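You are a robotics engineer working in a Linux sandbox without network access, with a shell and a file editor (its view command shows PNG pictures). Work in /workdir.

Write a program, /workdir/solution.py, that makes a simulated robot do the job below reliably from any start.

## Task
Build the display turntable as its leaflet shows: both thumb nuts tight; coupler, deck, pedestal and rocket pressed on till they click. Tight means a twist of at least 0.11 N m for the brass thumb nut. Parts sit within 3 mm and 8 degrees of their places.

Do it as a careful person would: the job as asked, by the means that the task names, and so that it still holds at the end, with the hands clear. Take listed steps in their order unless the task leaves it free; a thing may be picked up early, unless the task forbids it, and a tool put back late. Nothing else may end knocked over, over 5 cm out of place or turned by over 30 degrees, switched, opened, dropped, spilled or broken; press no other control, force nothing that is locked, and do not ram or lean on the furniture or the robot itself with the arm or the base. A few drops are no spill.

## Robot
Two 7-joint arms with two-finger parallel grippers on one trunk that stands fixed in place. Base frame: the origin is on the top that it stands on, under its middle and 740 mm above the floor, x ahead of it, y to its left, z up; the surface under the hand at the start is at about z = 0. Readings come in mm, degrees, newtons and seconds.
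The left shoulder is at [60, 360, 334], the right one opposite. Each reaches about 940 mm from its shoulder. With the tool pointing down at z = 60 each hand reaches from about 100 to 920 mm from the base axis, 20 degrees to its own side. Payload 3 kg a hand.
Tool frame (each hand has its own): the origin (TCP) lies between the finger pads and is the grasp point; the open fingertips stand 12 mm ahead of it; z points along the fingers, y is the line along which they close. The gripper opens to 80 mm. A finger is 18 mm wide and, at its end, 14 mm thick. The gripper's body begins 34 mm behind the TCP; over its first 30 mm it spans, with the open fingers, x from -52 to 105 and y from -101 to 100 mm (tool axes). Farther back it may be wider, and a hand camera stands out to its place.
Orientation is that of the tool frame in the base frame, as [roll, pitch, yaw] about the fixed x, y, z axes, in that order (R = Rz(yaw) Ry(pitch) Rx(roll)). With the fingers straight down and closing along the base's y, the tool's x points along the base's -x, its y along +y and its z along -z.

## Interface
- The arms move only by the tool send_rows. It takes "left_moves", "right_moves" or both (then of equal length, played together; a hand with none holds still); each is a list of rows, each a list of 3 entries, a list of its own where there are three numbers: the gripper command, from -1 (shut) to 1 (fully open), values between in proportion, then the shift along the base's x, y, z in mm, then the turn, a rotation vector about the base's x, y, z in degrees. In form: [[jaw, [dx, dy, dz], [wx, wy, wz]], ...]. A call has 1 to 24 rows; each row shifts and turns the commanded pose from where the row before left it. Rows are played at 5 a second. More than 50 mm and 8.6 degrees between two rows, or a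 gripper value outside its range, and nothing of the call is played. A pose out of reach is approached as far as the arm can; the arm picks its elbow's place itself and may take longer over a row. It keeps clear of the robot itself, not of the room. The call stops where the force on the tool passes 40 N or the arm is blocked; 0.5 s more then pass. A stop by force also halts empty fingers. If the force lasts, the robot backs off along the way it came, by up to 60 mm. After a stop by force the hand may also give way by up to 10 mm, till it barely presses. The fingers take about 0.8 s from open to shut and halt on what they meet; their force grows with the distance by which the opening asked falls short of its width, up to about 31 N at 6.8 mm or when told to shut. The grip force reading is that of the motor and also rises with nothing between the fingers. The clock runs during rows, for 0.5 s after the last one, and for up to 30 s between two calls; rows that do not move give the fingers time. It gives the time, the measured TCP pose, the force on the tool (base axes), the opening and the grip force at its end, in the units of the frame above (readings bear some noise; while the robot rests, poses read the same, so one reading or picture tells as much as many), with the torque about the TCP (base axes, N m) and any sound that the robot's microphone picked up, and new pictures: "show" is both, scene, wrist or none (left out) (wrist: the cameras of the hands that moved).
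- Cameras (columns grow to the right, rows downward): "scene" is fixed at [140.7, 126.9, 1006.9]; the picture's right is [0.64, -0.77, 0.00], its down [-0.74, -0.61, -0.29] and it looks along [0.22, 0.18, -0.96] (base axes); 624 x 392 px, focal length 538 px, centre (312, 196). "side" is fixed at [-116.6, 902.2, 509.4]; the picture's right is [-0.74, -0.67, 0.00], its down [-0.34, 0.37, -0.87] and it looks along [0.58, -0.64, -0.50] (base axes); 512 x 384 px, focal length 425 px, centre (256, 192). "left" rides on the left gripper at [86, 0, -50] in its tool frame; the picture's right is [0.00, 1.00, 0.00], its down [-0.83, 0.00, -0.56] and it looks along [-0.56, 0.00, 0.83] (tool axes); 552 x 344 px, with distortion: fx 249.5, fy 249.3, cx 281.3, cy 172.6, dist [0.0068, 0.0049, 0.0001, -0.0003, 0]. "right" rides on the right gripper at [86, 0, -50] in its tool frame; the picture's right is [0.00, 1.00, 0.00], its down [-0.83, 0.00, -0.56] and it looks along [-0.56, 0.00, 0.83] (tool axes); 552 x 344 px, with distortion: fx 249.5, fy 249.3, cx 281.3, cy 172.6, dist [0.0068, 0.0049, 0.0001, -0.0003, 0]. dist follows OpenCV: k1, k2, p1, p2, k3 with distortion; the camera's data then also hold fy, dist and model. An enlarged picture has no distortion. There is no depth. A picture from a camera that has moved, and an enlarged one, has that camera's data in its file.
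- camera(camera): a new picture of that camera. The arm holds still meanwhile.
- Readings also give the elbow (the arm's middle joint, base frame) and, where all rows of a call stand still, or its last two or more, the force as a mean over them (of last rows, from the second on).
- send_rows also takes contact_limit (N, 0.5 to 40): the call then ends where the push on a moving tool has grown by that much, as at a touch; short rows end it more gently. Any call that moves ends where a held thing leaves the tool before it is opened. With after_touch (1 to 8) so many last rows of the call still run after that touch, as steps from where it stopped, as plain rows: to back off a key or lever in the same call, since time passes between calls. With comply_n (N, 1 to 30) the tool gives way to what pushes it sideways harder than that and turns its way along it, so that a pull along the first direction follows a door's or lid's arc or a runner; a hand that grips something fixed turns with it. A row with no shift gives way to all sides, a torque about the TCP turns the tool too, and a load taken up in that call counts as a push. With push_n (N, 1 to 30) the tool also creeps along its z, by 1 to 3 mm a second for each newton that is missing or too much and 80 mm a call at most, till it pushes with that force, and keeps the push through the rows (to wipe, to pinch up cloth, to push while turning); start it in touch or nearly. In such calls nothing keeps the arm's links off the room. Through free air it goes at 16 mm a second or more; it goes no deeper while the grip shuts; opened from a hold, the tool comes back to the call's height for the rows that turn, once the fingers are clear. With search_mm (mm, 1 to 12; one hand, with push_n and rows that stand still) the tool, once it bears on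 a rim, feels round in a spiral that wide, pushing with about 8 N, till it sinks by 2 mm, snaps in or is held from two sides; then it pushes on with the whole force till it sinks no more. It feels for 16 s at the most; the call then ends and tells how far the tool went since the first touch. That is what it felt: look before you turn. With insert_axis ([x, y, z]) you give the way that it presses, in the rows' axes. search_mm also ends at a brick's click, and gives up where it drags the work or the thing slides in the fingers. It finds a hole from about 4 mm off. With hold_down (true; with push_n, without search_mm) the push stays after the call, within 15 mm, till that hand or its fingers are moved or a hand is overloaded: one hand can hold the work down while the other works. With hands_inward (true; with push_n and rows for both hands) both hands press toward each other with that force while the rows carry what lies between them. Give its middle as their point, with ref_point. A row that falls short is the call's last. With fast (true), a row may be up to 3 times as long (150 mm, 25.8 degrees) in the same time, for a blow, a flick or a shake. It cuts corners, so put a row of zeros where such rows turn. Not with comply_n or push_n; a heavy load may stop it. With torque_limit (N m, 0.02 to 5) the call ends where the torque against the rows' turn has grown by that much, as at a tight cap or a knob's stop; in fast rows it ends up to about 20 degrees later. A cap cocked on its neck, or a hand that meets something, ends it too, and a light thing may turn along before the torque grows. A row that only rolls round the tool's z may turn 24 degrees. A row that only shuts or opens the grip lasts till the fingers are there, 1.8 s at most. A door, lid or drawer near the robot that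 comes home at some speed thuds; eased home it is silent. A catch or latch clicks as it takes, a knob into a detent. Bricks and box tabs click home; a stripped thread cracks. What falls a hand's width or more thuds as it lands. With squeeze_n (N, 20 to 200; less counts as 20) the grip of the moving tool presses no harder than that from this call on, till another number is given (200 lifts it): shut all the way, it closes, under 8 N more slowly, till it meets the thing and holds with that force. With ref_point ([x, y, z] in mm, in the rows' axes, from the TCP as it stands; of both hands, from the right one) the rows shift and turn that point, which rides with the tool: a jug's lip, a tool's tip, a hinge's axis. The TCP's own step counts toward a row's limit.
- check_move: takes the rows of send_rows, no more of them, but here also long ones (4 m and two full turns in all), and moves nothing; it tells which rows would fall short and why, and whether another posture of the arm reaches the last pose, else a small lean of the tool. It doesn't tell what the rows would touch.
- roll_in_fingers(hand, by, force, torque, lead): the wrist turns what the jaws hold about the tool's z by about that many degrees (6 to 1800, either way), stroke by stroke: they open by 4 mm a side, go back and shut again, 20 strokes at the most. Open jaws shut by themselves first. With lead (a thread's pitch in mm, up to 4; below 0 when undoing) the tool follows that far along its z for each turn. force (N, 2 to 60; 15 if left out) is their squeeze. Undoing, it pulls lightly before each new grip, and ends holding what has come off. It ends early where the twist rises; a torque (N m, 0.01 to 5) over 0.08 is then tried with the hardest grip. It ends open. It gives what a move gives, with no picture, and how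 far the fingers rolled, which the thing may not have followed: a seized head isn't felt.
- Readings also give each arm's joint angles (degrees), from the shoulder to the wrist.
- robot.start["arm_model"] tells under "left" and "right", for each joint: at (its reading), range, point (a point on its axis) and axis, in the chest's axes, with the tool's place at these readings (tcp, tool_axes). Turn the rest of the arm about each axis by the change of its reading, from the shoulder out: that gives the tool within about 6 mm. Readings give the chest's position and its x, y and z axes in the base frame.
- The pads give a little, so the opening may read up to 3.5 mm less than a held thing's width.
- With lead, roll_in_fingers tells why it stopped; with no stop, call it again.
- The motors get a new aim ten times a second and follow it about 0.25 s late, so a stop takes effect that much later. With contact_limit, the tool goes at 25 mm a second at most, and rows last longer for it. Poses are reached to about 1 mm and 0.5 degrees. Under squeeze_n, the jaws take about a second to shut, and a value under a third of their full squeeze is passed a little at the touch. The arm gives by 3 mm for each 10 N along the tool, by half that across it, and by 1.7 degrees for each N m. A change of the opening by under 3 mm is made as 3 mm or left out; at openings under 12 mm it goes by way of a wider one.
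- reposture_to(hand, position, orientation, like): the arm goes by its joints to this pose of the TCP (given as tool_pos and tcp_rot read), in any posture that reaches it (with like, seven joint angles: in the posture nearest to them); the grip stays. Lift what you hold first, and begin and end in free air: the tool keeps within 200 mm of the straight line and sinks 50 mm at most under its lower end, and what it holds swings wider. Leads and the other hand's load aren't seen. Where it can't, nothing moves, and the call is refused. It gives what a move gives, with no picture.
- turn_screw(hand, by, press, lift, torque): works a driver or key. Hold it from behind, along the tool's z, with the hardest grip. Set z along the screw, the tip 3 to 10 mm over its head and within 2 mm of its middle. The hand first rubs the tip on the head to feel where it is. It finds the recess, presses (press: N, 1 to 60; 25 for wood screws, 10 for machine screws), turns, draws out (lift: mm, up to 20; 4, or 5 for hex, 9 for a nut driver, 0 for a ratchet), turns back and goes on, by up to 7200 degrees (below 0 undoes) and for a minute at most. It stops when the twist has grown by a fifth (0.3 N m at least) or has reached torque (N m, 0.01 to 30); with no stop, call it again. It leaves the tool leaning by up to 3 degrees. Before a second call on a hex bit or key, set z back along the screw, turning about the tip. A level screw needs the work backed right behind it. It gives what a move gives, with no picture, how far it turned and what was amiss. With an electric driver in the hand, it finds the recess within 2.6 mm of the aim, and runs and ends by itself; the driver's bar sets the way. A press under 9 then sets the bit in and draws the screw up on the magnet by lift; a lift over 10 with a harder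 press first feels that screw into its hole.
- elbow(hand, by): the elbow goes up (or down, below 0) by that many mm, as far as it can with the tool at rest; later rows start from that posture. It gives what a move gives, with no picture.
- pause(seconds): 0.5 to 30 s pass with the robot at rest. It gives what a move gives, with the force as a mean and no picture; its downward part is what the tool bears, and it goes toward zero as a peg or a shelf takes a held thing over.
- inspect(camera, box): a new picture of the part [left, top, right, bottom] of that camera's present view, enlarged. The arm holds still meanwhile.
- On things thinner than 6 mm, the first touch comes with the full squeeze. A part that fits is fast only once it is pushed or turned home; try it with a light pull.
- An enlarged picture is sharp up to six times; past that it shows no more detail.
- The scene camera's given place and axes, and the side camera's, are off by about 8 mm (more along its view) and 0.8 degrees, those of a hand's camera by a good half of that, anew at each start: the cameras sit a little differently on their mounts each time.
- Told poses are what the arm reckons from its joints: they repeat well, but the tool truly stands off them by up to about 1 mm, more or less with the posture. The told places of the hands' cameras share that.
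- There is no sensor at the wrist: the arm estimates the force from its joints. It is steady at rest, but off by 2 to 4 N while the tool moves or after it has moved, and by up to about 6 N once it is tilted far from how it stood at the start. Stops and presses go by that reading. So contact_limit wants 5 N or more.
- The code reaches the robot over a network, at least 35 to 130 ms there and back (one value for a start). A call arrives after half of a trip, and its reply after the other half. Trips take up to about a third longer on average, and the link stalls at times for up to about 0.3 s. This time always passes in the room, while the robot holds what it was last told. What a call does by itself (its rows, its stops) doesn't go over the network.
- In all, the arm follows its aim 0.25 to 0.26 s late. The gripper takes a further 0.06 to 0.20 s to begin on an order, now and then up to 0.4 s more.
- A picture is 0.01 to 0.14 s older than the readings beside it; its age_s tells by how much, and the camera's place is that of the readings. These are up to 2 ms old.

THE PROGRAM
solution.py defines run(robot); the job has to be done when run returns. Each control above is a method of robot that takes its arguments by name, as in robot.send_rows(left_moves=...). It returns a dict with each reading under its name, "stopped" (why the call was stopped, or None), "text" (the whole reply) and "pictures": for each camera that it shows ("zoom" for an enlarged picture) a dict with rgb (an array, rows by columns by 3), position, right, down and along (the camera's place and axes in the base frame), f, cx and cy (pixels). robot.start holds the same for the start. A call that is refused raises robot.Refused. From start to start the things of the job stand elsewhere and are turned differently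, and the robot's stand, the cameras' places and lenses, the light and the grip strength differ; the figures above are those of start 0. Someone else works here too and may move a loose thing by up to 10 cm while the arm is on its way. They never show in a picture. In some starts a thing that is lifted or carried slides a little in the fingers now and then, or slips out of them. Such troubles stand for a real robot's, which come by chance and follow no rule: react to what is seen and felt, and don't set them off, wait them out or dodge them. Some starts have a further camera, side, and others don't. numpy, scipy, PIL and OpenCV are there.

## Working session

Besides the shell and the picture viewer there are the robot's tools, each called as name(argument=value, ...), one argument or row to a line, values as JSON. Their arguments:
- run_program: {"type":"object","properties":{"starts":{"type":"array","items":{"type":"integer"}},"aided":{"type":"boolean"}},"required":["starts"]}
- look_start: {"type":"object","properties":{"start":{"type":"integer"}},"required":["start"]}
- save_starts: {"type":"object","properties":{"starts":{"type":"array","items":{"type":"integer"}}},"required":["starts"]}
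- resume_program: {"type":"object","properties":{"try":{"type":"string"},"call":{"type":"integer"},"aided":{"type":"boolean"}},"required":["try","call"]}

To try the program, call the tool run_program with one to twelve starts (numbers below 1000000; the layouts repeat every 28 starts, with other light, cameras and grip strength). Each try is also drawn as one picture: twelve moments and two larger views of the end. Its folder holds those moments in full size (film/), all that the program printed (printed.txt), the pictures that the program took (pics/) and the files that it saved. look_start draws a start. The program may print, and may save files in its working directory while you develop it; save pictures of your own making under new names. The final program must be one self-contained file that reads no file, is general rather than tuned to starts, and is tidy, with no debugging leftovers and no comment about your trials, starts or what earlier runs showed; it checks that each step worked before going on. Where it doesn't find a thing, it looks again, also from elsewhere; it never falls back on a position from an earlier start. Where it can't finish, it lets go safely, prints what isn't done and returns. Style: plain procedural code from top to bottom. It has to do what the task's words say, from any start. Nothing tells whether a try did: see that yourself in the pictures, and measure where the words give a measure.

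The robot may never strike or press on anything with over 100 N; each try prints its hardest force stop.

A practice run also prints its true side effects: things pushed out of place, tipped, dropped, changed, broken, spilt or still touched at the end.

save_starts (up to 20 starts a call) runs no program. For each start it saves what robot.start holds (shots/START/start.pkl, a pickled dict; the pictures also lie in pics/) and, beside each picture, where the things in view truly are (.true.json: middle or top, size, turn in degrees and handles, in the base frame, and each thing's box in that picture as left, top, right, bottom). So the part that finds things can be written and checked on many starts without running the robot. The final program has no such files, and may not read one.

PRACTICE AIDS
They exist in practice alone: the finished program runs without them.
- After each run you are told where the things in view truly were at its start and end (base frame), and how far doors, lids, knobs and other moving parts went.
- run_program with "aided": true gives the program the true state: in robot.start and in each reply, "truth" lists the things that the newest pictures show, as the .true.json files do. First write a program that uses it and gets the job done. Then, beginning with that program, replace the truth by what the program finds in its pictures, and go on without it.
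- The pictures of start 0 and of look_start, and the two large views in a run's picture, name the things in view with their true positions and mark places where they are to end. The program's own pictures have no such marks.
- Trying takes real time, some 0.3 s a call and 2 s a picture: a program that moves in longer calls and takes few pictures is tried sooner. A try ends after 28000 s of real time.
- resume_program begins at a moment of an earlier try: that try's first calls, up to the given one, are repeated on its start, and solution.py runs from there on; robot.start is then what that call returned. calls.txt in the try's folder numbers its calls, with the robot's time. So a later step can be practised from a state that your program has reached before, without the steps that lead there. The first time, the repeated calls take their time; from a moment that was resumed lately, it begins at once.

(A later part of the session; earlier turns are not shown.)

run_program(
  starts=[344,345,346,347,348,349,350,351,352,353,354,355],
)

```text
start 344: the program ran to its end; ended at 1671 s after 1098 calls; force stops 0; side effects: none; picture: runs/047_start344/film.png
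truly, at the start (base frame, mm): square turntable plinth middle [314.0, 158.0, 28.0], turned -87.0 degrees; teal gear motor middle [289.0, 333.0, 18.0], turned -98.0 degrees; nylon spacer middle [468.0, 305.0, 10.0], turned -141.0 degrees; nylon spacer middle [437.0, 220.0, 10.0], turned 47.0 degrees; roller post middle [556.0, 443.0, 21.0], turned -93.0 degrees; roller post middle [460.0, 269.0, 21.0], turned -141.0 degrees; roller post middle [483.0, 201.0, 21.0], turned 43.0 degrees; roller post middle [169.0, 402.0, 21.0], turned 82.0 degrees; brass thumb nut middle [487.0, 371.0, 7.0], turned -151.0 degrees; brass thumb nut middle [360.0, 294.0, 7.0], turned -68.0 degrees; cross coupler middle [297.0, 447.0, 13.0], turned -81.0 degrees; round card deck middle [243.0, -46.0, 10.0], turned -10.0 degrees; round pedestal middle [401.0, -80.0, 21.0], turned -78.0 degrees; model rocket middle [480.0, 65.0, 15.0], turned 156.0 degrees; turntable leaflet middle [634.0, 170.0, 133.0], turned -90.0 degrees; pin rack middle [390.0, 375.0, 7.0], turned -90.0 degrees
truly, at the end (base frame, mm): square turntable plinth middle [314.0, 160.0, 28.0], turned -93.0 degrees; teal gear motor middle [313.0, 134.0, 46.0], turned -94.0 degrees; nylon spacer middle [282.0, 148.0, 37.0], turned -143.0 degrees; nylon spacer middle [345.0, 144.0, 37.0], turned 28.0 degrees; roller post middle [269.0, 210.0, 48.0], turned 43.0 degrees; roller post middle [359.0, 109.0, 48.0], turned -138.0 degrees; roller post middle [365.0, 205.0, 48.0], turned -48.0 degrees; roller post middle [263.0, 115.0, 48.0], turned 131.0 degrees; brass thumb nut middle [345.0, 144.0, 55.0], turned 141.0 degrees; brass thumb nut middle [282.0, 148.0, 55.0], turned -120.0 degrees; cross coupler middle [314.0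, 160.0, 68.0], turned 86.0 degrees; round card deck middle [314.0, 160.0, 79.0], turned 2.0 degrees; round pedestal middle [314.0, 160.0, 93.0], turned -98.0 degrees; model rocket middle [314.0, 160.0, 146.0], turned -98.0 degrees; turntable leaflet middle [634.0, 170.0, 133.0], turned -90.0 degrees; motor test rig middle [350.0, -520.0, 30.0], turned -90.0 degrees
Trouble: the rocket can't be brought to its seat as it is held.
The turntable is built.

start 345: the program ran to its end; ended at 1981 s after 1280 calls; force stops 0; side effects: none; picture: runs/047_start345/film.png
truly, at the start (base frame, mm): square turntable plinth middle [290.0, 420.0, 28.0], turned -90.0 degrees; teal gear motor middle [252.0, 587.0, 18.0], turned -89.0 degrees; nylon spacer middle [420.0, 556.0, 10.0], turned 71.0 degrees; nylon spacer middle [461.0, 632.0, 10.0], turned -26.0 degrees; roller post middle [119.0, 483.0, 21.0], turned -92.0 degrees; roller post middle [525.0, 662.0, 21.0], turned 172.0 degrees; roller post middle [449.0, 506.0, 21.0], turned 138.0 degrees; roller post middle [314.0, 280.0, 21.0], turned 46.0 degrees; brass thumb nut middle [255.0, 679.0, 7.0], turned -40.0 degrees; brass thumb nut middle [154.0, 550.0, 7.0], turned 176.0 degrees; cross coupler middle [92.0, 657.0, 13.0], turned 159.0 degrees; round card deck middle [161.0, 201.0, 10.0], turned -106.0 degrees; round pedestal middle [356.0, 212.0, 21.0], turned 81.0 degrees; model rocket middle [422.0, 139.0, 13.0], turned 109.0 degrees; turntable leaflet middle [582.0, 393.0, 133.0], turned -90.0 degrees; white patch lead middle [411.0, 28.0, 3.0]
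truly, at the end (base frame, mm): square turntable plinth middle [291.0, 422.0, 28.0], turned -92.0 degrees; teal gear motor middle [290.0, 396.0, 46.0], turned -92.0 degrees; nylon spacer middle [321.0, 407.0, 37.0], turned -161.0 degrees; nylon spacer middle [259.0, 410.0, 37.0], turned 72.0 degrees; roller post middle [241.0, 375.0, 48.0], turned 133.0 degrees; roller post middle [244.0, 472.0, 48.0], turned -137.0 degrees; roller post middle [341.0, 468.0, 48.0], turned -47.0 degrees; roller post middle [337.0, 372.0, 48.0], turned 43.0 degrees; brass thumb nut middle [259.0, 409.0, 55.0], turned 70.0 degrees; brass thumb nut middle [322.0, 406.0, 55.0], turned 177.0 degrees; cross coupler middle [291.0, 421.0, 68.0], turned 88.0 degrees; round card deck middle [291.0, 421.0, 79.0], turned 86.0 degrees; round pedestal middle [291.0, 421.0, 93.0], turned -57.0 degrees; model rocket middle [291.0, 421.0, 146.0], turned -2.0 degrees; turntable leaflet middle [582.0, 393.0, 133.0], turned -90.0 degrees; white patch lead middle [411.0, 28.0, 3.0]
Trouble: the nut has slipped out of the fingers.
Trouble: the rocket has slipped out of the fingers.
Trouble: the rocket has slipped out of the fingers.
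The turntable is built.

start 346: the program ran to its end; ended at 2026 s after 1247 calls; force stops 1, the hardest at 40 N; side effects: none; picture: runs/047_start346/film.png
truly, at the start (base frame, mm): square turntable plinth middle [340.0, 170.0, 28.0], turned -90.0 degrees; teal gear motor middle [185.0, 286.0, 18.0], turned 157.0 degrees; nylon spacer middle [470.0, 285.0, 18.0], turned -57.0 degrees; nylon spacer middle [462.0, 457.0, 10.0], turned -115.0 degrees; roller post middle [490.0, 111.0, 21.0], turned 81.0 degrees; roller post middle [351.0, 378.0, 21.0], turned -117.0 degrees; roller post middle [401.0, 388.0, 21.0], turned -105.0 degrees; roller post middle [309.0, 304.0, 21.0], turned -133.0 degrees; brass thumb nut middle [190.0, 161.0, 7.0], turned -111.0 degrees; brass thumb nut middle [518.0, 429.0, 7.0], turned 119.0 degrees; cross coupler middle [183.0, 453.0, 13.0], turned -167.0 degrees; round card deck middle [267.0, -50.0, 10.0], turned 19.0 degrees; round pedestal middle [477.0, 221.0, 21.0], turned 1.0 degrees; model rocket middle [592.0, -126.0, 15.0], turned 169.0 degrees; turntable leaflet middle [634.0, 170.0, 133.0], turned -90.0 degrees; pin rack middle [477.0, 338.0, 7.0], turned -113.0 degrees
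truly, at the end (base frame, mm): square turntable plinth middle [339.0, 171.0, 28.0], turned -92.0 degrees; teal gear motor middle [337.0, 145.0, 46.0], turned -92.0 degrees; nylon spacer middle [369.0, 155.0, 37.0], turned -81.0 degrees; nylon spacer middle [306.0, 158.0, 37.0], turned 70.0 degrees; roller post middle [385.0, 121.0, 48.0], turned 43.0 degrees; roller post middle [389.0, 217.0, 48.0], turned 132.0 degrees; roller post middle [289.0, 125.0, 48.0], turned 132.0 degrees; roller post middle [293.0, 221.0, 48.0], turned -138.0 degrees; brass thumb nut middle [370.0, 155.0, 55.0], turned 136.0 degrees; brass thumb nut middle [307.0, 158.0, 55.0], turned 63.0 degrees; cross coupler middle [338.0, 170.0, 68.0], turned -2.0 degrees; round card deck middle [338.0, 170.0, 79.0], turned 91.0 degrees; round pedestal middle [338.0, 170.0, 93.0], turned -16.0 degrees; model rocket middle [338.0, 170.0, 146.0], turned -7.0 degrees; turntable leaflet middle [635.0, 170.0, 133.0], turned -90.0 degrees; motor test rig middle [350.0, -520.0, 30.0], turned -90.0 degrees
Trouble: the spacer has slipped out of the fingers.
Trouble: the motor has slipped out of the fingers.
Trouble: the motor has slipped out of the fingers.
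Trouble: the hand was stopped while it spun the nut.
The turntable is built.

start 347: the program ran to its end; ended at 1656 s after 1037 calls; force stops 0; side effects: none; picture: runs/047_start347/film.png
truly, at the start (base frame, mm): square turntable plinth middle [264.0, 164.0, 28.0], turned -178.0 degrees; teal gear motor middle [434.0, 228.0, 18.0], turned 142.0 degrees; nylon spacer middle [509.0, 385.0, 10.0], turned 73.0 degrees; nylon spacer middle [291.0, 332.0, 10.0], turned -142.0 degrees; roller post middle [607.0, 368.0, 21.0], turned -178.0 degrees; roller post middle [459.0, 373.0, 21.0], turned -173.0 degrees; roller post middle [501.0, 326.0, 21.0], turned -85.0 degrees; roller post middle [292.0, 292.0, 21.0], turned 44.0 degrees; brass thumb nut middle [398.0, 314.0, 9.0], turned 81.0 degrees; brass thumb nut middle [550.0, 446.0, 7.0], turned 136.0 degrees; cross coupler middle [212.0, 387.0, 13.0], turned -136.0 degrees; round card deck middle [317.0, -47.0, 10.0], turned -84.0 degrees; round pedestal middle [459.0, 117.0, 21.0], turned 58.0 degrees; model rocket middle [483.0, -84.0, 44.0], turned -30.0 degrees; turntable leaflet middle [630.0, 115.0, 133.0], turned -91.0 degrees; pin rack middle [379.0, 366.0, 7.0], turned -99.0 degrees
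truly, at the end (base frame, mm): square turntable plinth middle [265.0, 163.0, 28.0], turned 177.0 degrees; teal gear motor middle [240.0, 164.0, 46.0], turned 177.0 degrees; nylon spacer middle [253.0, 195.0, 37.0], turned -170.0 degrees; nylon spacer middle [250.0, 132.0, 37.0], turned -100.0 degrees; roller post middle [315.0, 209.0, 48.0], turned -48.0 degrees; roller post middle [215.0, 118.0, 48.0], turned -48.0 degrees; roller post middle [220.0, 214.0, 48.0], turned -137.0 degrees; roller post middle [311.0, 113.0, 48.0], turned -138.0 degrees; brass thumb nut middle [253.0, 196.0, 55.0], turned 164.0 degrees; brass thumb nut middle [250.0, 133.0, 55.0], turned 97.0 degrees; cross coupler middle [265.0, 163.0, 68.0], turned -3.0 degrees; round card deck middle [265.0, 163.0, 79.0], turned -57.0 degrees; round pedestal middle [265.0, 163.0, 93.0], turned 86.0 degrees; model rocket middle [265.0, 163.0, 146.0], turned -3.0 degrees; turntable leaflet middle [630.0, 115.0, 133.0], turned -91.0 degrees; motor test rig middle [350.0, -520.0, 30.0], turned -90.0 degrees
Trouble: the motor has slipped out of the fingers.
The turntable is built.

start 348: the program ran to its end; ended at 1453 s after 988 calls; force stops 0; side effects: none; picture: runs/047_start348/film.png
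truly, at the start (base frame, mm): square turntable plinth middle [333.0, 473.0, 28.0], turned -85.0 degrees; teal gear motor middle [325.0, 623.0, 18.0], turned 0.0 degrees; nylon spacer middle [525.0, 708.0, 10.0], turned 163.0 degrees; nylon spacer middle [409.0, 315.0, 10.0], turned -86.0 degrees; roller post middle [201.0, 687.0, 21.0], turned 137.0 degrees; roller post middle [172.0, 554.0, 21.0], turned -17.0 degrees; roller post middle [97.0, 703.0, 21.0], turned -18.0 degrees; roller post middle [490.0, 558.0, 21.0], turned 16.0 degrees; brass thumb nut middle [461.0, 384.0, 7.0], turned 1.0 degrees; brass thumb nut middle [481.0, 466.0, 7.0], turned -27.0 degrees; cross coupler middle [306.0, 745.0, 13.0], turned 61.0 degrees; round card deck middle [226.0, 254.0, 10.0], turned -19.0 degrees; round pedestal middle [478.0, 297.0, 21.0], turned -83.0 degrees; model rocket middle [532.0, 186.0, 15.0], turned -151.0 degrees; turntable leaflet middle [634.0, 470.0, 133.0], turned -90.0 degrees; white patch lead middle [461.0, 78.0, 3.0]
truly, at the end (base frame, mm): square turntable plinth middle [341.0, 474.0, 28.0], turned -112.0 degrees; teal gear motor middle [331.0, 450.0, 46.0], turned -112.0 degrees; nylon spacer middle [307.0, 473.0, 37.0], turned -84.0 degrees; nylon spacer middle [365.0, 449.0, 37.0], turned -47.0 degrees; roller post middle [278.0, 447.0, 48.0], turned -67.0 degrees; roller post middle [403.0, 501.0, 48.0], turned 112.0 degrees; roller post middle [314.0, 536.0, 48.0], turned 23.0 degrees; roller post middle [368.0, 411.0, 48.0], turned 22.0 degrees; brass thumb nut middle [306.0, 473.0, 55.0], turned 160.0 degrees; brass thumb nut middle [365.0, 449.0, 55.0], turned -97.0 degrees; cross coupler middle [341.0, 474.0, 68.0], turned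 68.0 degrees; round card deck middle [341.0, 474.0, 79.0], turned -27.0 degrees; round pedestal middle [341.0, 474.0, 93.0], turned -20.0 degrees; model rocket middle [341.0, 474.0, 146.0], turned 63.0 degrees; blue patch lead middle [373.0, 78.0, 3.0]; white patch lead middle [461.0, 78.0, 3.0]
Trouble: the pedestal has slipped out of the fingers.
Trouble: the rocket can't be brought to its seat as it is held.
The turntable is built.

start 349: the program ran to its end; ended at 1333 s after 885 calls; force stops 0; side effects: none; picture: runs/047_start349/film.png
truly, at the start (base frame, mm): square turntable plinth middle [340.0, 170.0, 28.0], turned -90.0 degrees; teal gear motor middle [313.0, 324.0, 18.0], turned -84.0 degrees; nylon spacer middle [267.0, 413.0, 10.0], turned -109.0 degrees; nylon spacer middle [431.0, 293.0, 10.0], turned -140.0 degrees; roller post middle [472.0, 366.0, 21.0], turned 95.0 degrees; roller post middle [477.0, 125.0, 21.0], turned -60.0 degrees; roller post middle [208.0, 234.0, 21.0], turned 71.0 degrees; roller post middle [233.0, 299.0, 21.0], turned -21.0 degrees; brass thumb nut middle [503.0, 237.0, 7.0], turned -53.0 degrees; brass thumb nut middle [503.0, 300.0, 7.0], turned -172.0 degrees; cross coupler middle [189.0, 464.0, 13.0], turned -153.0 degrees; round card deck middle [289.0, -38.0, 10.0], turned -97.0 degrees; round pedestal middle [483.0, 33.0, 21.0], turned -88.0 degrees; model rocket middle [470.0, -105.0, 15.0], turned 39.0 degrees; turntable leaflet middle [634.0, 170.0, 133.0], turned -90.0 degrees; white patch lead middle [461.0, -222.0, 3.0]
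truly, at the end (base frame, mm): square turntable plinth middle [339.0, 167.0, 28.0], turned -96.0 degrees; teal gear motor middle [337.0, 142.0, 46.0], turned -96.0 degrees; nylon spacer middle [306.0, 157.0, 37.0], turned -144.0 degrees; nylon spacer middle [370.0, 150.0, 37.0], turned -177.0 degrees; roller post middle [392.0, 210.0, 48.0], turned 129.0 degrees; roller post middle [296.0, 220.0, 48.0], turned -141.0 degrees; roller post middle [287.0, 124.0, 48.0], turned 129.0 degrees; roller post middle [382.0, 114.0, 48.0], turned -141.0 degrees; brass thumb nut middle [306.0, 156.0, 55.0], turned -66.0 degrees; brass thumb nut middle [369.0, 150.0, 55.0], turned 142.0 degrees; cross coupler middle [339.0, 167.0, 68.0], turned 174.0 degrees; round card deck middle [339.0, 167.0, 79.0], turned -73.0 degrees; round pedestal middle [339.0, 167.0, 93.0], turned -109.0 degrees; model rocket middle [339.0, 167.0, 146.0], turned -10.0 degrees; turntable leaflet middle [634.0, 170.0, 133.0], turned -90.0 degrees; motor test rig middle [350.0, -520.0, 30.0], turned -90.0 degrees
The turntable is built.

start 350: the program ran to its end; ended at 1429 s after 958 calls; force stops 0; side effects: none; picture: runs/047_start350/film.png
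truly, at the start (base frame, mm): square turntable plinth middle [292.0, 118.0, 28.0], turned -88.0 degrees; teal gear motor middle [240.0, 276.0, 18.0], turned -96.0 degrees; nylon spacer middle [456.0, 299.0, 10.0], turned 152.0 degrees; nylon spacer middle [415.0, 73.0, 10.0], turned -175.0 degrees; roller post middle [323.0, 243.0, 21.0], turned -25.0 degrees; roller post middle [396.0, 298.0, 21.0], turned -171.0 degrees; roller post middle [131.0, 216.0, 21.0], turned 61.0 degrees; roller post middle [426.0, 137.0, 21.0], turned -16.0 degrees; brass thumb nut middle [455.0, 200.0, 7.0], turned 62.0 degrees; brass thumb nut middle [330.0, 316.0, 9.0], turned 90.0 degrees; cross coupler middle [243.0, 372.0, 13.0], turned -1.0 degrees; round card deck middle [257.0, -77.0, 10.0], turned -175.0 degrees; round pedestal middle [407.0, -31.0, 21.0], turned -70.0 degrees; model rocket middle [429.0, -129.0, 15.0], turned 114.0 degrees; turntable leaflet middle [582.0, 120.0, 133.0], turned -90.0 degrees; pin rack middle [355.0, 334.0, 7.0], turned -89.0 degrees
truly, at the end (base frame, mm): square turntable plinth middle [292.0, 119.0, 28.0], turned -96.0 degrees; teal gear motor middle [290.0, 94.0, 46.0], turned -96.0 degrees; nylon spacer middle [260.0, 109.0, 37.0], turned 131.0 degrees; nylon spacer middle [322.0, 102.0, 37.0], turned 164.0 degrees; roller post middle [335.0, 67.0, 48.0], turned -141.0 degrees; roller post middle [249.0, 172.0, 48.0], turned 40.0 degrees; roller post middle [345.0, 163.0, 48.0], turned 129.0 degrees; roller post middle [240.0, 76.0, 48.0], turned 130.0 degrees; brass thumb nut middle [322.0, 102.0, 55.0], turned -1.0 degrees; cross coupler middle [292.0, 119.0, 68.0], turned 174.0 degrees; round card deck middle [292.0, 119.0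, 79.0], turned -136.0 degrees; round pedestal middle [292.0, 119.0, 93.0], turned -46.0 degrees; model rocket middle [292.0, 119.0, 146.0], turned -6.0 degrees; turntable leaflet middle [582.0, 120.0, 133.0], turned -90.0 degrees; wiring chart middle [584.0, -570.0, 133.0], turned -90.0 degrees; pin rack middle [355.0, 334.0, 7.0], turned -89.0 degrees
The turntable is built.

start 351: the program ran to its end; ended at 1790 s after 1112 calls; force stops 0; side effects: none; picture: runs/047_start351/film.png
truly, at the start (base frame, mm): square turntable plinth middle [232.0, 112.0, 28.0], turned 5.0 degrees; teal gear motor middle [260.0, 265.0, 18.0], turned -93.0 degrees; nylon spacer middle [444.0, 145.0, 10.0], turned -66.0 degrees; nylon spacer middle [358.0, 23.0, 10.0], turned -157.0 degrees; roller post middle [458.0, 372.0, 21.0], turned 40.0 degrees; roller post middle [374.0, 128.0, 21.0], turned -74.0 degrees; roller post middle [398.0, 228.0, 21.0], turned -55.0 degrees; roller post middle [439.0, 41.0, 21.0], turned 8.0 degrees; brass thumb nut middle [159.0, 265.0, 7.0], turned 116.0 degrees; brass thumb nut middle [404.0, 304.0, 7.0], turned -115.0 degrees; cross coupler middle [193.0, 364.0, 13.0], turned -9.0 degrees; round card deck middle [248.0, -108.0, 10.0], turned -76.0 degrees; round pedestal middle [539.0, -141.0, 21.0], turned -77.0 degrees; model rocket middle [415.0, -141.0, 15.0], turned 55.0 degrees; turntable leaflet middle [578.0, 126.0, 133.0], turned -90.0 degrees; pin rack middle [340.0, 325.0, 7.0], turned -90.0 degrees
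truly, at the end (base frame, mm): square turntable plinth middle [232.0, 99.0, 28.0], turned 3.0 degrees; teal gear motor middle [258.0, 100.0, 46.0], turned 3.0 degrees; nylon spacer middle [247.0, 68.0, 37.0], turned -94.0 degrees; nylon spacer middle [244.0, 131.0, 37.0], turned -4.0 degrees; roller post middle [187.0, 48.0, 48.0], turned -42.0 degrees; roller post middle [182.0, 145.0, 48.0], turned 48.0 degrees; roller post middle [278.0, 149.0, 48.0], turned 138.0 degrees; roller post middle [283.0, 54.0, 48.0], turned 48.0 degrees; brass thumb nut middle [248.0, 69.0, 55.0], turned -122.0 degrees; brass thumb nut middle [245.0, 131.0, 55.0], turned 30.0 degrees; cross coupler middle [232.0, 99.0, 68.0], turned 93.0 degrees; round card deck middle [232.0, 99.0, 79.0], turned 1.0 degrees; round pedestal middle [232.0, 99.0, 93.0], turned -148.0 degrees; model rocket middle [232.0, 99.0, 146.0], turned -1.0 degrees; turntable leaflet middle [578.0, 126.0, 133.0], turned -90.0 degrees; wiring chart middle [584.0, -570.0, 133.0], turned -90.0 degrees
The turntable is built.

start 352: the program ran to its end; ended at 1834 s after 1135 calls; force stops 0; side effects: none; picture: runs/047_start352/film.png
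truly, at the start (base frame, mm): square turntable plinth middle [340.0, 170.0, 28.0], turned -90.0 degrees; teal gear motor middle [233.0, 350.0, 18.0], turned 116.0 degrees; nylon spacer middle [321.0, 296.0, 10.0], turned 36.0 degrees; nylon spacer middle [545.0, 436.0, 10.0], turned -68.0 degrees; roller post middle [480.0, 446.0, 21.0], turned -174.0 degrees; roller post middle [434.0, 314.0, 21.0], turned 67.0 degrees; roller post middle [434.0, 389.0, 21.0], turned -86.0 degrees; roller post middle [471.0, 131.0, 21.0], turned 53.0 degrees; brass thumb nut middle [476.0, 342.0, 7.0], turned -31.0 degrees; brass thumb nut middle [484.0, 410.0, 7.0], turned 145.0 degrees; cross coupler middle [174.0, 472.0, 13.0], turned -71.0 degrees; round card deck middle [284.0, -60.0, 10.0], turned -99.0 degrees; round pedestal middle [482.0, 204.0, 21.0], turned -53.0 degrees; model rocket middle [538.0, -132.0, 15.0], turned 77.0 degrees; turntable leaflet middle [631.0, 176.0, 133.0], turned -91.0 degrees; pin rack middle [390.0, 375.0, 7.0], turned -90.0 degrees
truly, at the end (base frame, mm): square turntable plinth middle [340.0, 170.0, 28.0], turned -92.0 degrees; teal gear motor middle [339.0, 144.0, 46.0], turned -92.0 degrees; nylon spacer middle [372.0, 155.0, 37.0], turned 171.0 degrees; nylon spacer middle [308.0, 157.0, 37.0], turned -101.0 degrees; roller post middle [291.0, 124.0, 48.0], turned 133.0 degrees; roller post middle [387.0, 120.0, 48.0], turned 43.0 degrees; roller post middle [391.0, 216.0, 48.0], turned -47.0 degrees; roller post middle [294.0, 220.0, 48.0], turned -137.0 degrees; brass thumb nut middle [371.0, 155.0, 55.0], turned -70.0 degrees; brass thumb nut middle [308.0, 157.0, 55.0], turned 83.0 degrees; cross coupler middle [340.0,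 170.0, 68.0], turned 178.0 degrees; round card deck middle [340.0, 170.0, 79.0], turned -71.0 degrees; round pedestal middle [340.0, 170.0, 93.0], turned -85.0 degrees; model rocket middle [340.0, 170.0, 146.0], turned -7.0 degrees; turntable leaflet middle [631.0, 176.0, 133.0], turned -91.0 degrees; motor test rig middle [350.0, -520.0, 30.0], turned -90.0 degrees
Trouble: the nut has slipped out of the fingers.
Trouble: the fingers have not closed on the nut as they should.
Trouble: the fingers have not closed on the nut as they should.
The turntable is built.

start 353: the program ran to its end; ended at 2893 s after 1566 calls; force stops 0; side effects: none; picture: runs/047_start353/film.png
truly, at the start (base frame, mm): square turntable plinth middle [312.0, 452.0, 28.0], turned -89.0 degrees; teal gear motor middle [286.0, 633.0, 18.0], turned -106.0 degrees; nylon spacer middle [572.0, 732.0, 10.0], turned -17.0 degrees; nylon spacer middle [501.0, 456.0, 10.0], turned -138.0 degrees; roller post middle [400.0, 577.0, 21.0], turned 59.0 degrees; roller post middle [489.0, 498.0, 21.0], turned -154.0 degrees; roller post middle [458.0, 725.0, 21.0], turned 6.0 degrees; roller post middle [464.0, 555.0, 21.0], turned -8.0 degrees; brass thumb nut middle [464.0, 428.0, 7.0], turned -38.0 degrees; brass thumb nut middle [135.0, 688.0, 7.0], turned -48.0 degrees; cross coupler middle [246.0, 744.0, 13.0], turned -170.0 degrees; round card deck middle [302.0, 257.0, 10.0], turned -96.0 degrees; round pedestal middle [437.0, 288.0, 21.0], turned -77.0 degrees; model rocket middle [493.0, 195.0, 15.0], turned -99.0 degrees; white patch lead middle [461.0, 78.0, 3.0]; white banana plug middle [482.0, -18.0, 6.0], turned 0.0 degrees
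truly, at the end (base frame, mm): square turntable plinth middle [313.0, 451.0, 28.0], turned -92.0 degrees; teal gear motor middle [312.0, 425.0, 46.0], turned -92.0 degrees; nylon spacer middle [281.0, 438.0, 37.0], turned 145.0 degrees; nylon spacer middle [343.0, 436.0, 37.0], turned -82.0 degrees; roller post middle [359.0, 401.0, 48.0], turned -137.0 degrees; roller post middle [362.0, 497.0, 48.0], turned 133.0 degrees; roller post middle [264.0, 404.0, 48.0], turned 133.0 degrees; roller post middle [266.0, 500.0, 48.0], turned 43.0 degrees; brass thumb nut middle [344.0, 436.0, 55.0], turned 15.0 degrees; brass thumb nut middle [281.0, 437.0, 55.0], turned 5.0 degrees; cross coupler middle [313.0, 450.0, 68.0], turned -100.0 degrees; round card deck middle [302.0, 257.0, 10.0], turned -96.0 degrees; round pedestal middle [437.0, 288.0, 21.0], turned -77.0 degrees; model rocket middle [493.0, 195.0, 15.0], turned -99.0 degrees; blue patch lead middle [373.0, 78.0, 3.0]; white patch lead middle [461.0, 78.0, 3.0]
Trouble: the spacer has slipped out of the fingers.
Trouble: something is in the way of the fingers at the spacer.
Trouble: something is in the way of the fingers at the spacer.
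Trouble: the post has slipped out of the fingers.
Trouble: the post has slipped out of the fingers.
Trouble: the coupler is not home on its seat.
Trouble: the fingers have not closed on the coupler as they should.
Trouble: the fingers have not closed on the coupler as they should.
Trouble: the fingers have not closed on the coupler as they should.
Trouble: the fingers have not closed on the coupler as they should.
Trouble: the fingers have not closed on the coupler as they should.
Trouble: the fingers have not closed on the coupler as they should.
Trouble: the fingers have not closed on the coupler as they should.
Not done: coupler, deck, pedestal, rocket.

start 354: the program ran to its end; ended at 1463 s after 985 calls; force stops 0; side effects: none; picture: runs/047_start354/film.png
truly, at the start (base frame, mm): square turntable plinth middle [290.0, 120.0, 28.0], turned -90.0 degrees; teal gear motor middle [198.0, 274.0, 18.0], turned 86.0 degrees; nylon spacer middle [453.0, 103.0, 10.0], turned 111.0 degrees; nylon spacer middle [508.0, 382.0, 10.0], turned 21.0 degrees; roller post middle [297.0, 380.0, 21.0], turned -65.0 degrees; roller post middle [450.0, 191.0, 21.0], turned -77.0 degrees; roller post middle [157.0, 196.0, 21.0], turned -61.0 degrees; roller post middle [390.0, 254.0, 21.0], turned -45.0 degrees; brass thumb nut middle [414.0, 90.0, 7.0], turned -18.0 degrees; brass thumb nut middle [158.0, 128.0, 7.0], turned 132.0 degrees; cross coupler middle [216.0, 395.0, 13.0], turned -137.0 degrees; round card deck middle [187.0, -104.0, 10.0], turned -81.0 degrees; round pedestal middle [147.0, 49.0, 21.0], turned 11.0 degrees; model rocket middle [424.0, -115.0, 15.0], turned 107.0 degrees; turntable leaflet middle [584.0, 120.0,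 133.0], turned -90.0 degrees; white patch lead middle [411.0, -272.0, 3.0]
truly, at the end (base frame, mm): square turntable plinth middle [289.0, 118.0, 28.0], turned -97.0 degrees; teal gear motor middle [286.0, 93.0, 46.0], turned -97.0 degrees; nylon spacer middle [319.0, 100.0, 37.0], turned 104.0 degrees; nylon spacer middle [256.0, 109.0, 37.0], turned 15.0 degrees; roller post middle [236.0, 76.0, 48.0], turned 128.0 degrees; roller post middle [343.0, 160.0, 48.0], turned -53.0 degrees; roller post middle [248.0, 172.0, 48.0], turned -143.0 degrees; roller post middle [331.0, 64.0, 48.0], turned -142.0 degrees; brass thumb nut middle [256.0, 108.0, 55.0], turned -35.0 degrees; brass thumb nut middle [319.0, 100.0, 55.0], turned -92.0 degrees; cross coupler middle [289.0, 118.0, 68.0], turned -97.0 degrees; round card deck middle [289.0, 118.0, 79.0], turned 2.0 degrees; round pedestal middle [289.0, 118.0, 93.0], turned 33.0 degrees; model rocket middle [289.0, 118.0, 146.0], turned -7.0 degrees; turntable leaflet middle [584.0, 120.0, 133.0], turned -90.0 degrees; wiring chart middle [584.0, -570.0, 133.0], turned -90.0 degrees
The turntable is built.

start 355: the program ran to its end; ended at 1367 s after 886 calls; force stops 0; side effects: none; picture: runs/047_start355/film.png
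truly, at the start (base frame, mm): square turntable plinth middle [340.0, 370.0, 28.0], turned -90.0 degrees; teal gear motor middle [184.0, 484.0, 18.0], turned -102.0 degrees; nylon spacer middle [475.0, 322.0, 10.0], turned 98.0 degrees; nylon spacer middle [429.0, 623.0, 10.0], turned -153.0 degrees; roller post middle [249.0, 570.0, 21.0], turned 35.0 degrees; roller post middle [433.0, 566.0, 21.0], turned 31.0 degrees; roller post middle [489.0, 378.0, 21.0], turned -19.0 degrees; roller post middle [484.0, 479.0, 21.0], turned -143.0 degrees; brass thumb nut middle [192.0, 298.0, 7.0], turned 1.0 degrees; brass thumb nut middle [455.0, 263.0, 7.0], turned 1.0 degrees; cross coupler middle [154.0, 631.0, 13.0], turned 65.0 degrees; round card deck middle [272.0, 175.0, 10.0], turned -86.0 degrees; round pedestal middle [431.0, 188.0, 21.0], turned 62.0 degrees; model rocket middle [537.0, 68.0, 15.0], turned 64.0 degrees; white patch lead middle [461.0, -22.0, 3.0]; turntable leaflet middle [634.0, 370.0, 133.0], turned -90.0 degrees
truly, at the end (base frame, mm): square turntable plinth middle [339.0, 368.0, 28.0], turned -93.0 degrees; teal gear motor middle [338.0, 342.0, 46.0], turned -93.0 degrees; nylon spacer middle [369.0, 353.0, 37.0], turned 138.0 degrees; nylon spacer middle [307.0, 356.0, 37.0], turned -34.0 degrees; roller post middle [389.0, 414.0, 48.0], turned -49.0 degrees; roller post middle [385.0, 317.0, 48.0], turned 43.0 degrees; roller post middle [289.0, 322.0, 48.0], turned -48.0 degrees; roller post middle [293.0, 418.0, 48.0], turned 42.0 degrees; brass thumb nut middle [307.0, 355.0, 55.0], turned -107.0 degrees; brass thumb nut middle [370.0, 352.0, 55.0], turned 34.0 degrees; cross coupler middle [339.0, 367.0, 68.0], turned -93.0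 degrees; round card deck middle [339.0, 367.0, 79.0], turned -149.0 degrees; round pedestal middle [339.0, 367.0, 93.0], turned 150.0 degrees; model rocket middle [339.0, 367.0, 146.0], turned -7.0 degrees; turntable leaflet middle [634.0, 370.0, 133.0], turned -90.0 degrees; blue patch lead middle [373.0, -22.0, 3.0]
The turntable is built.
```

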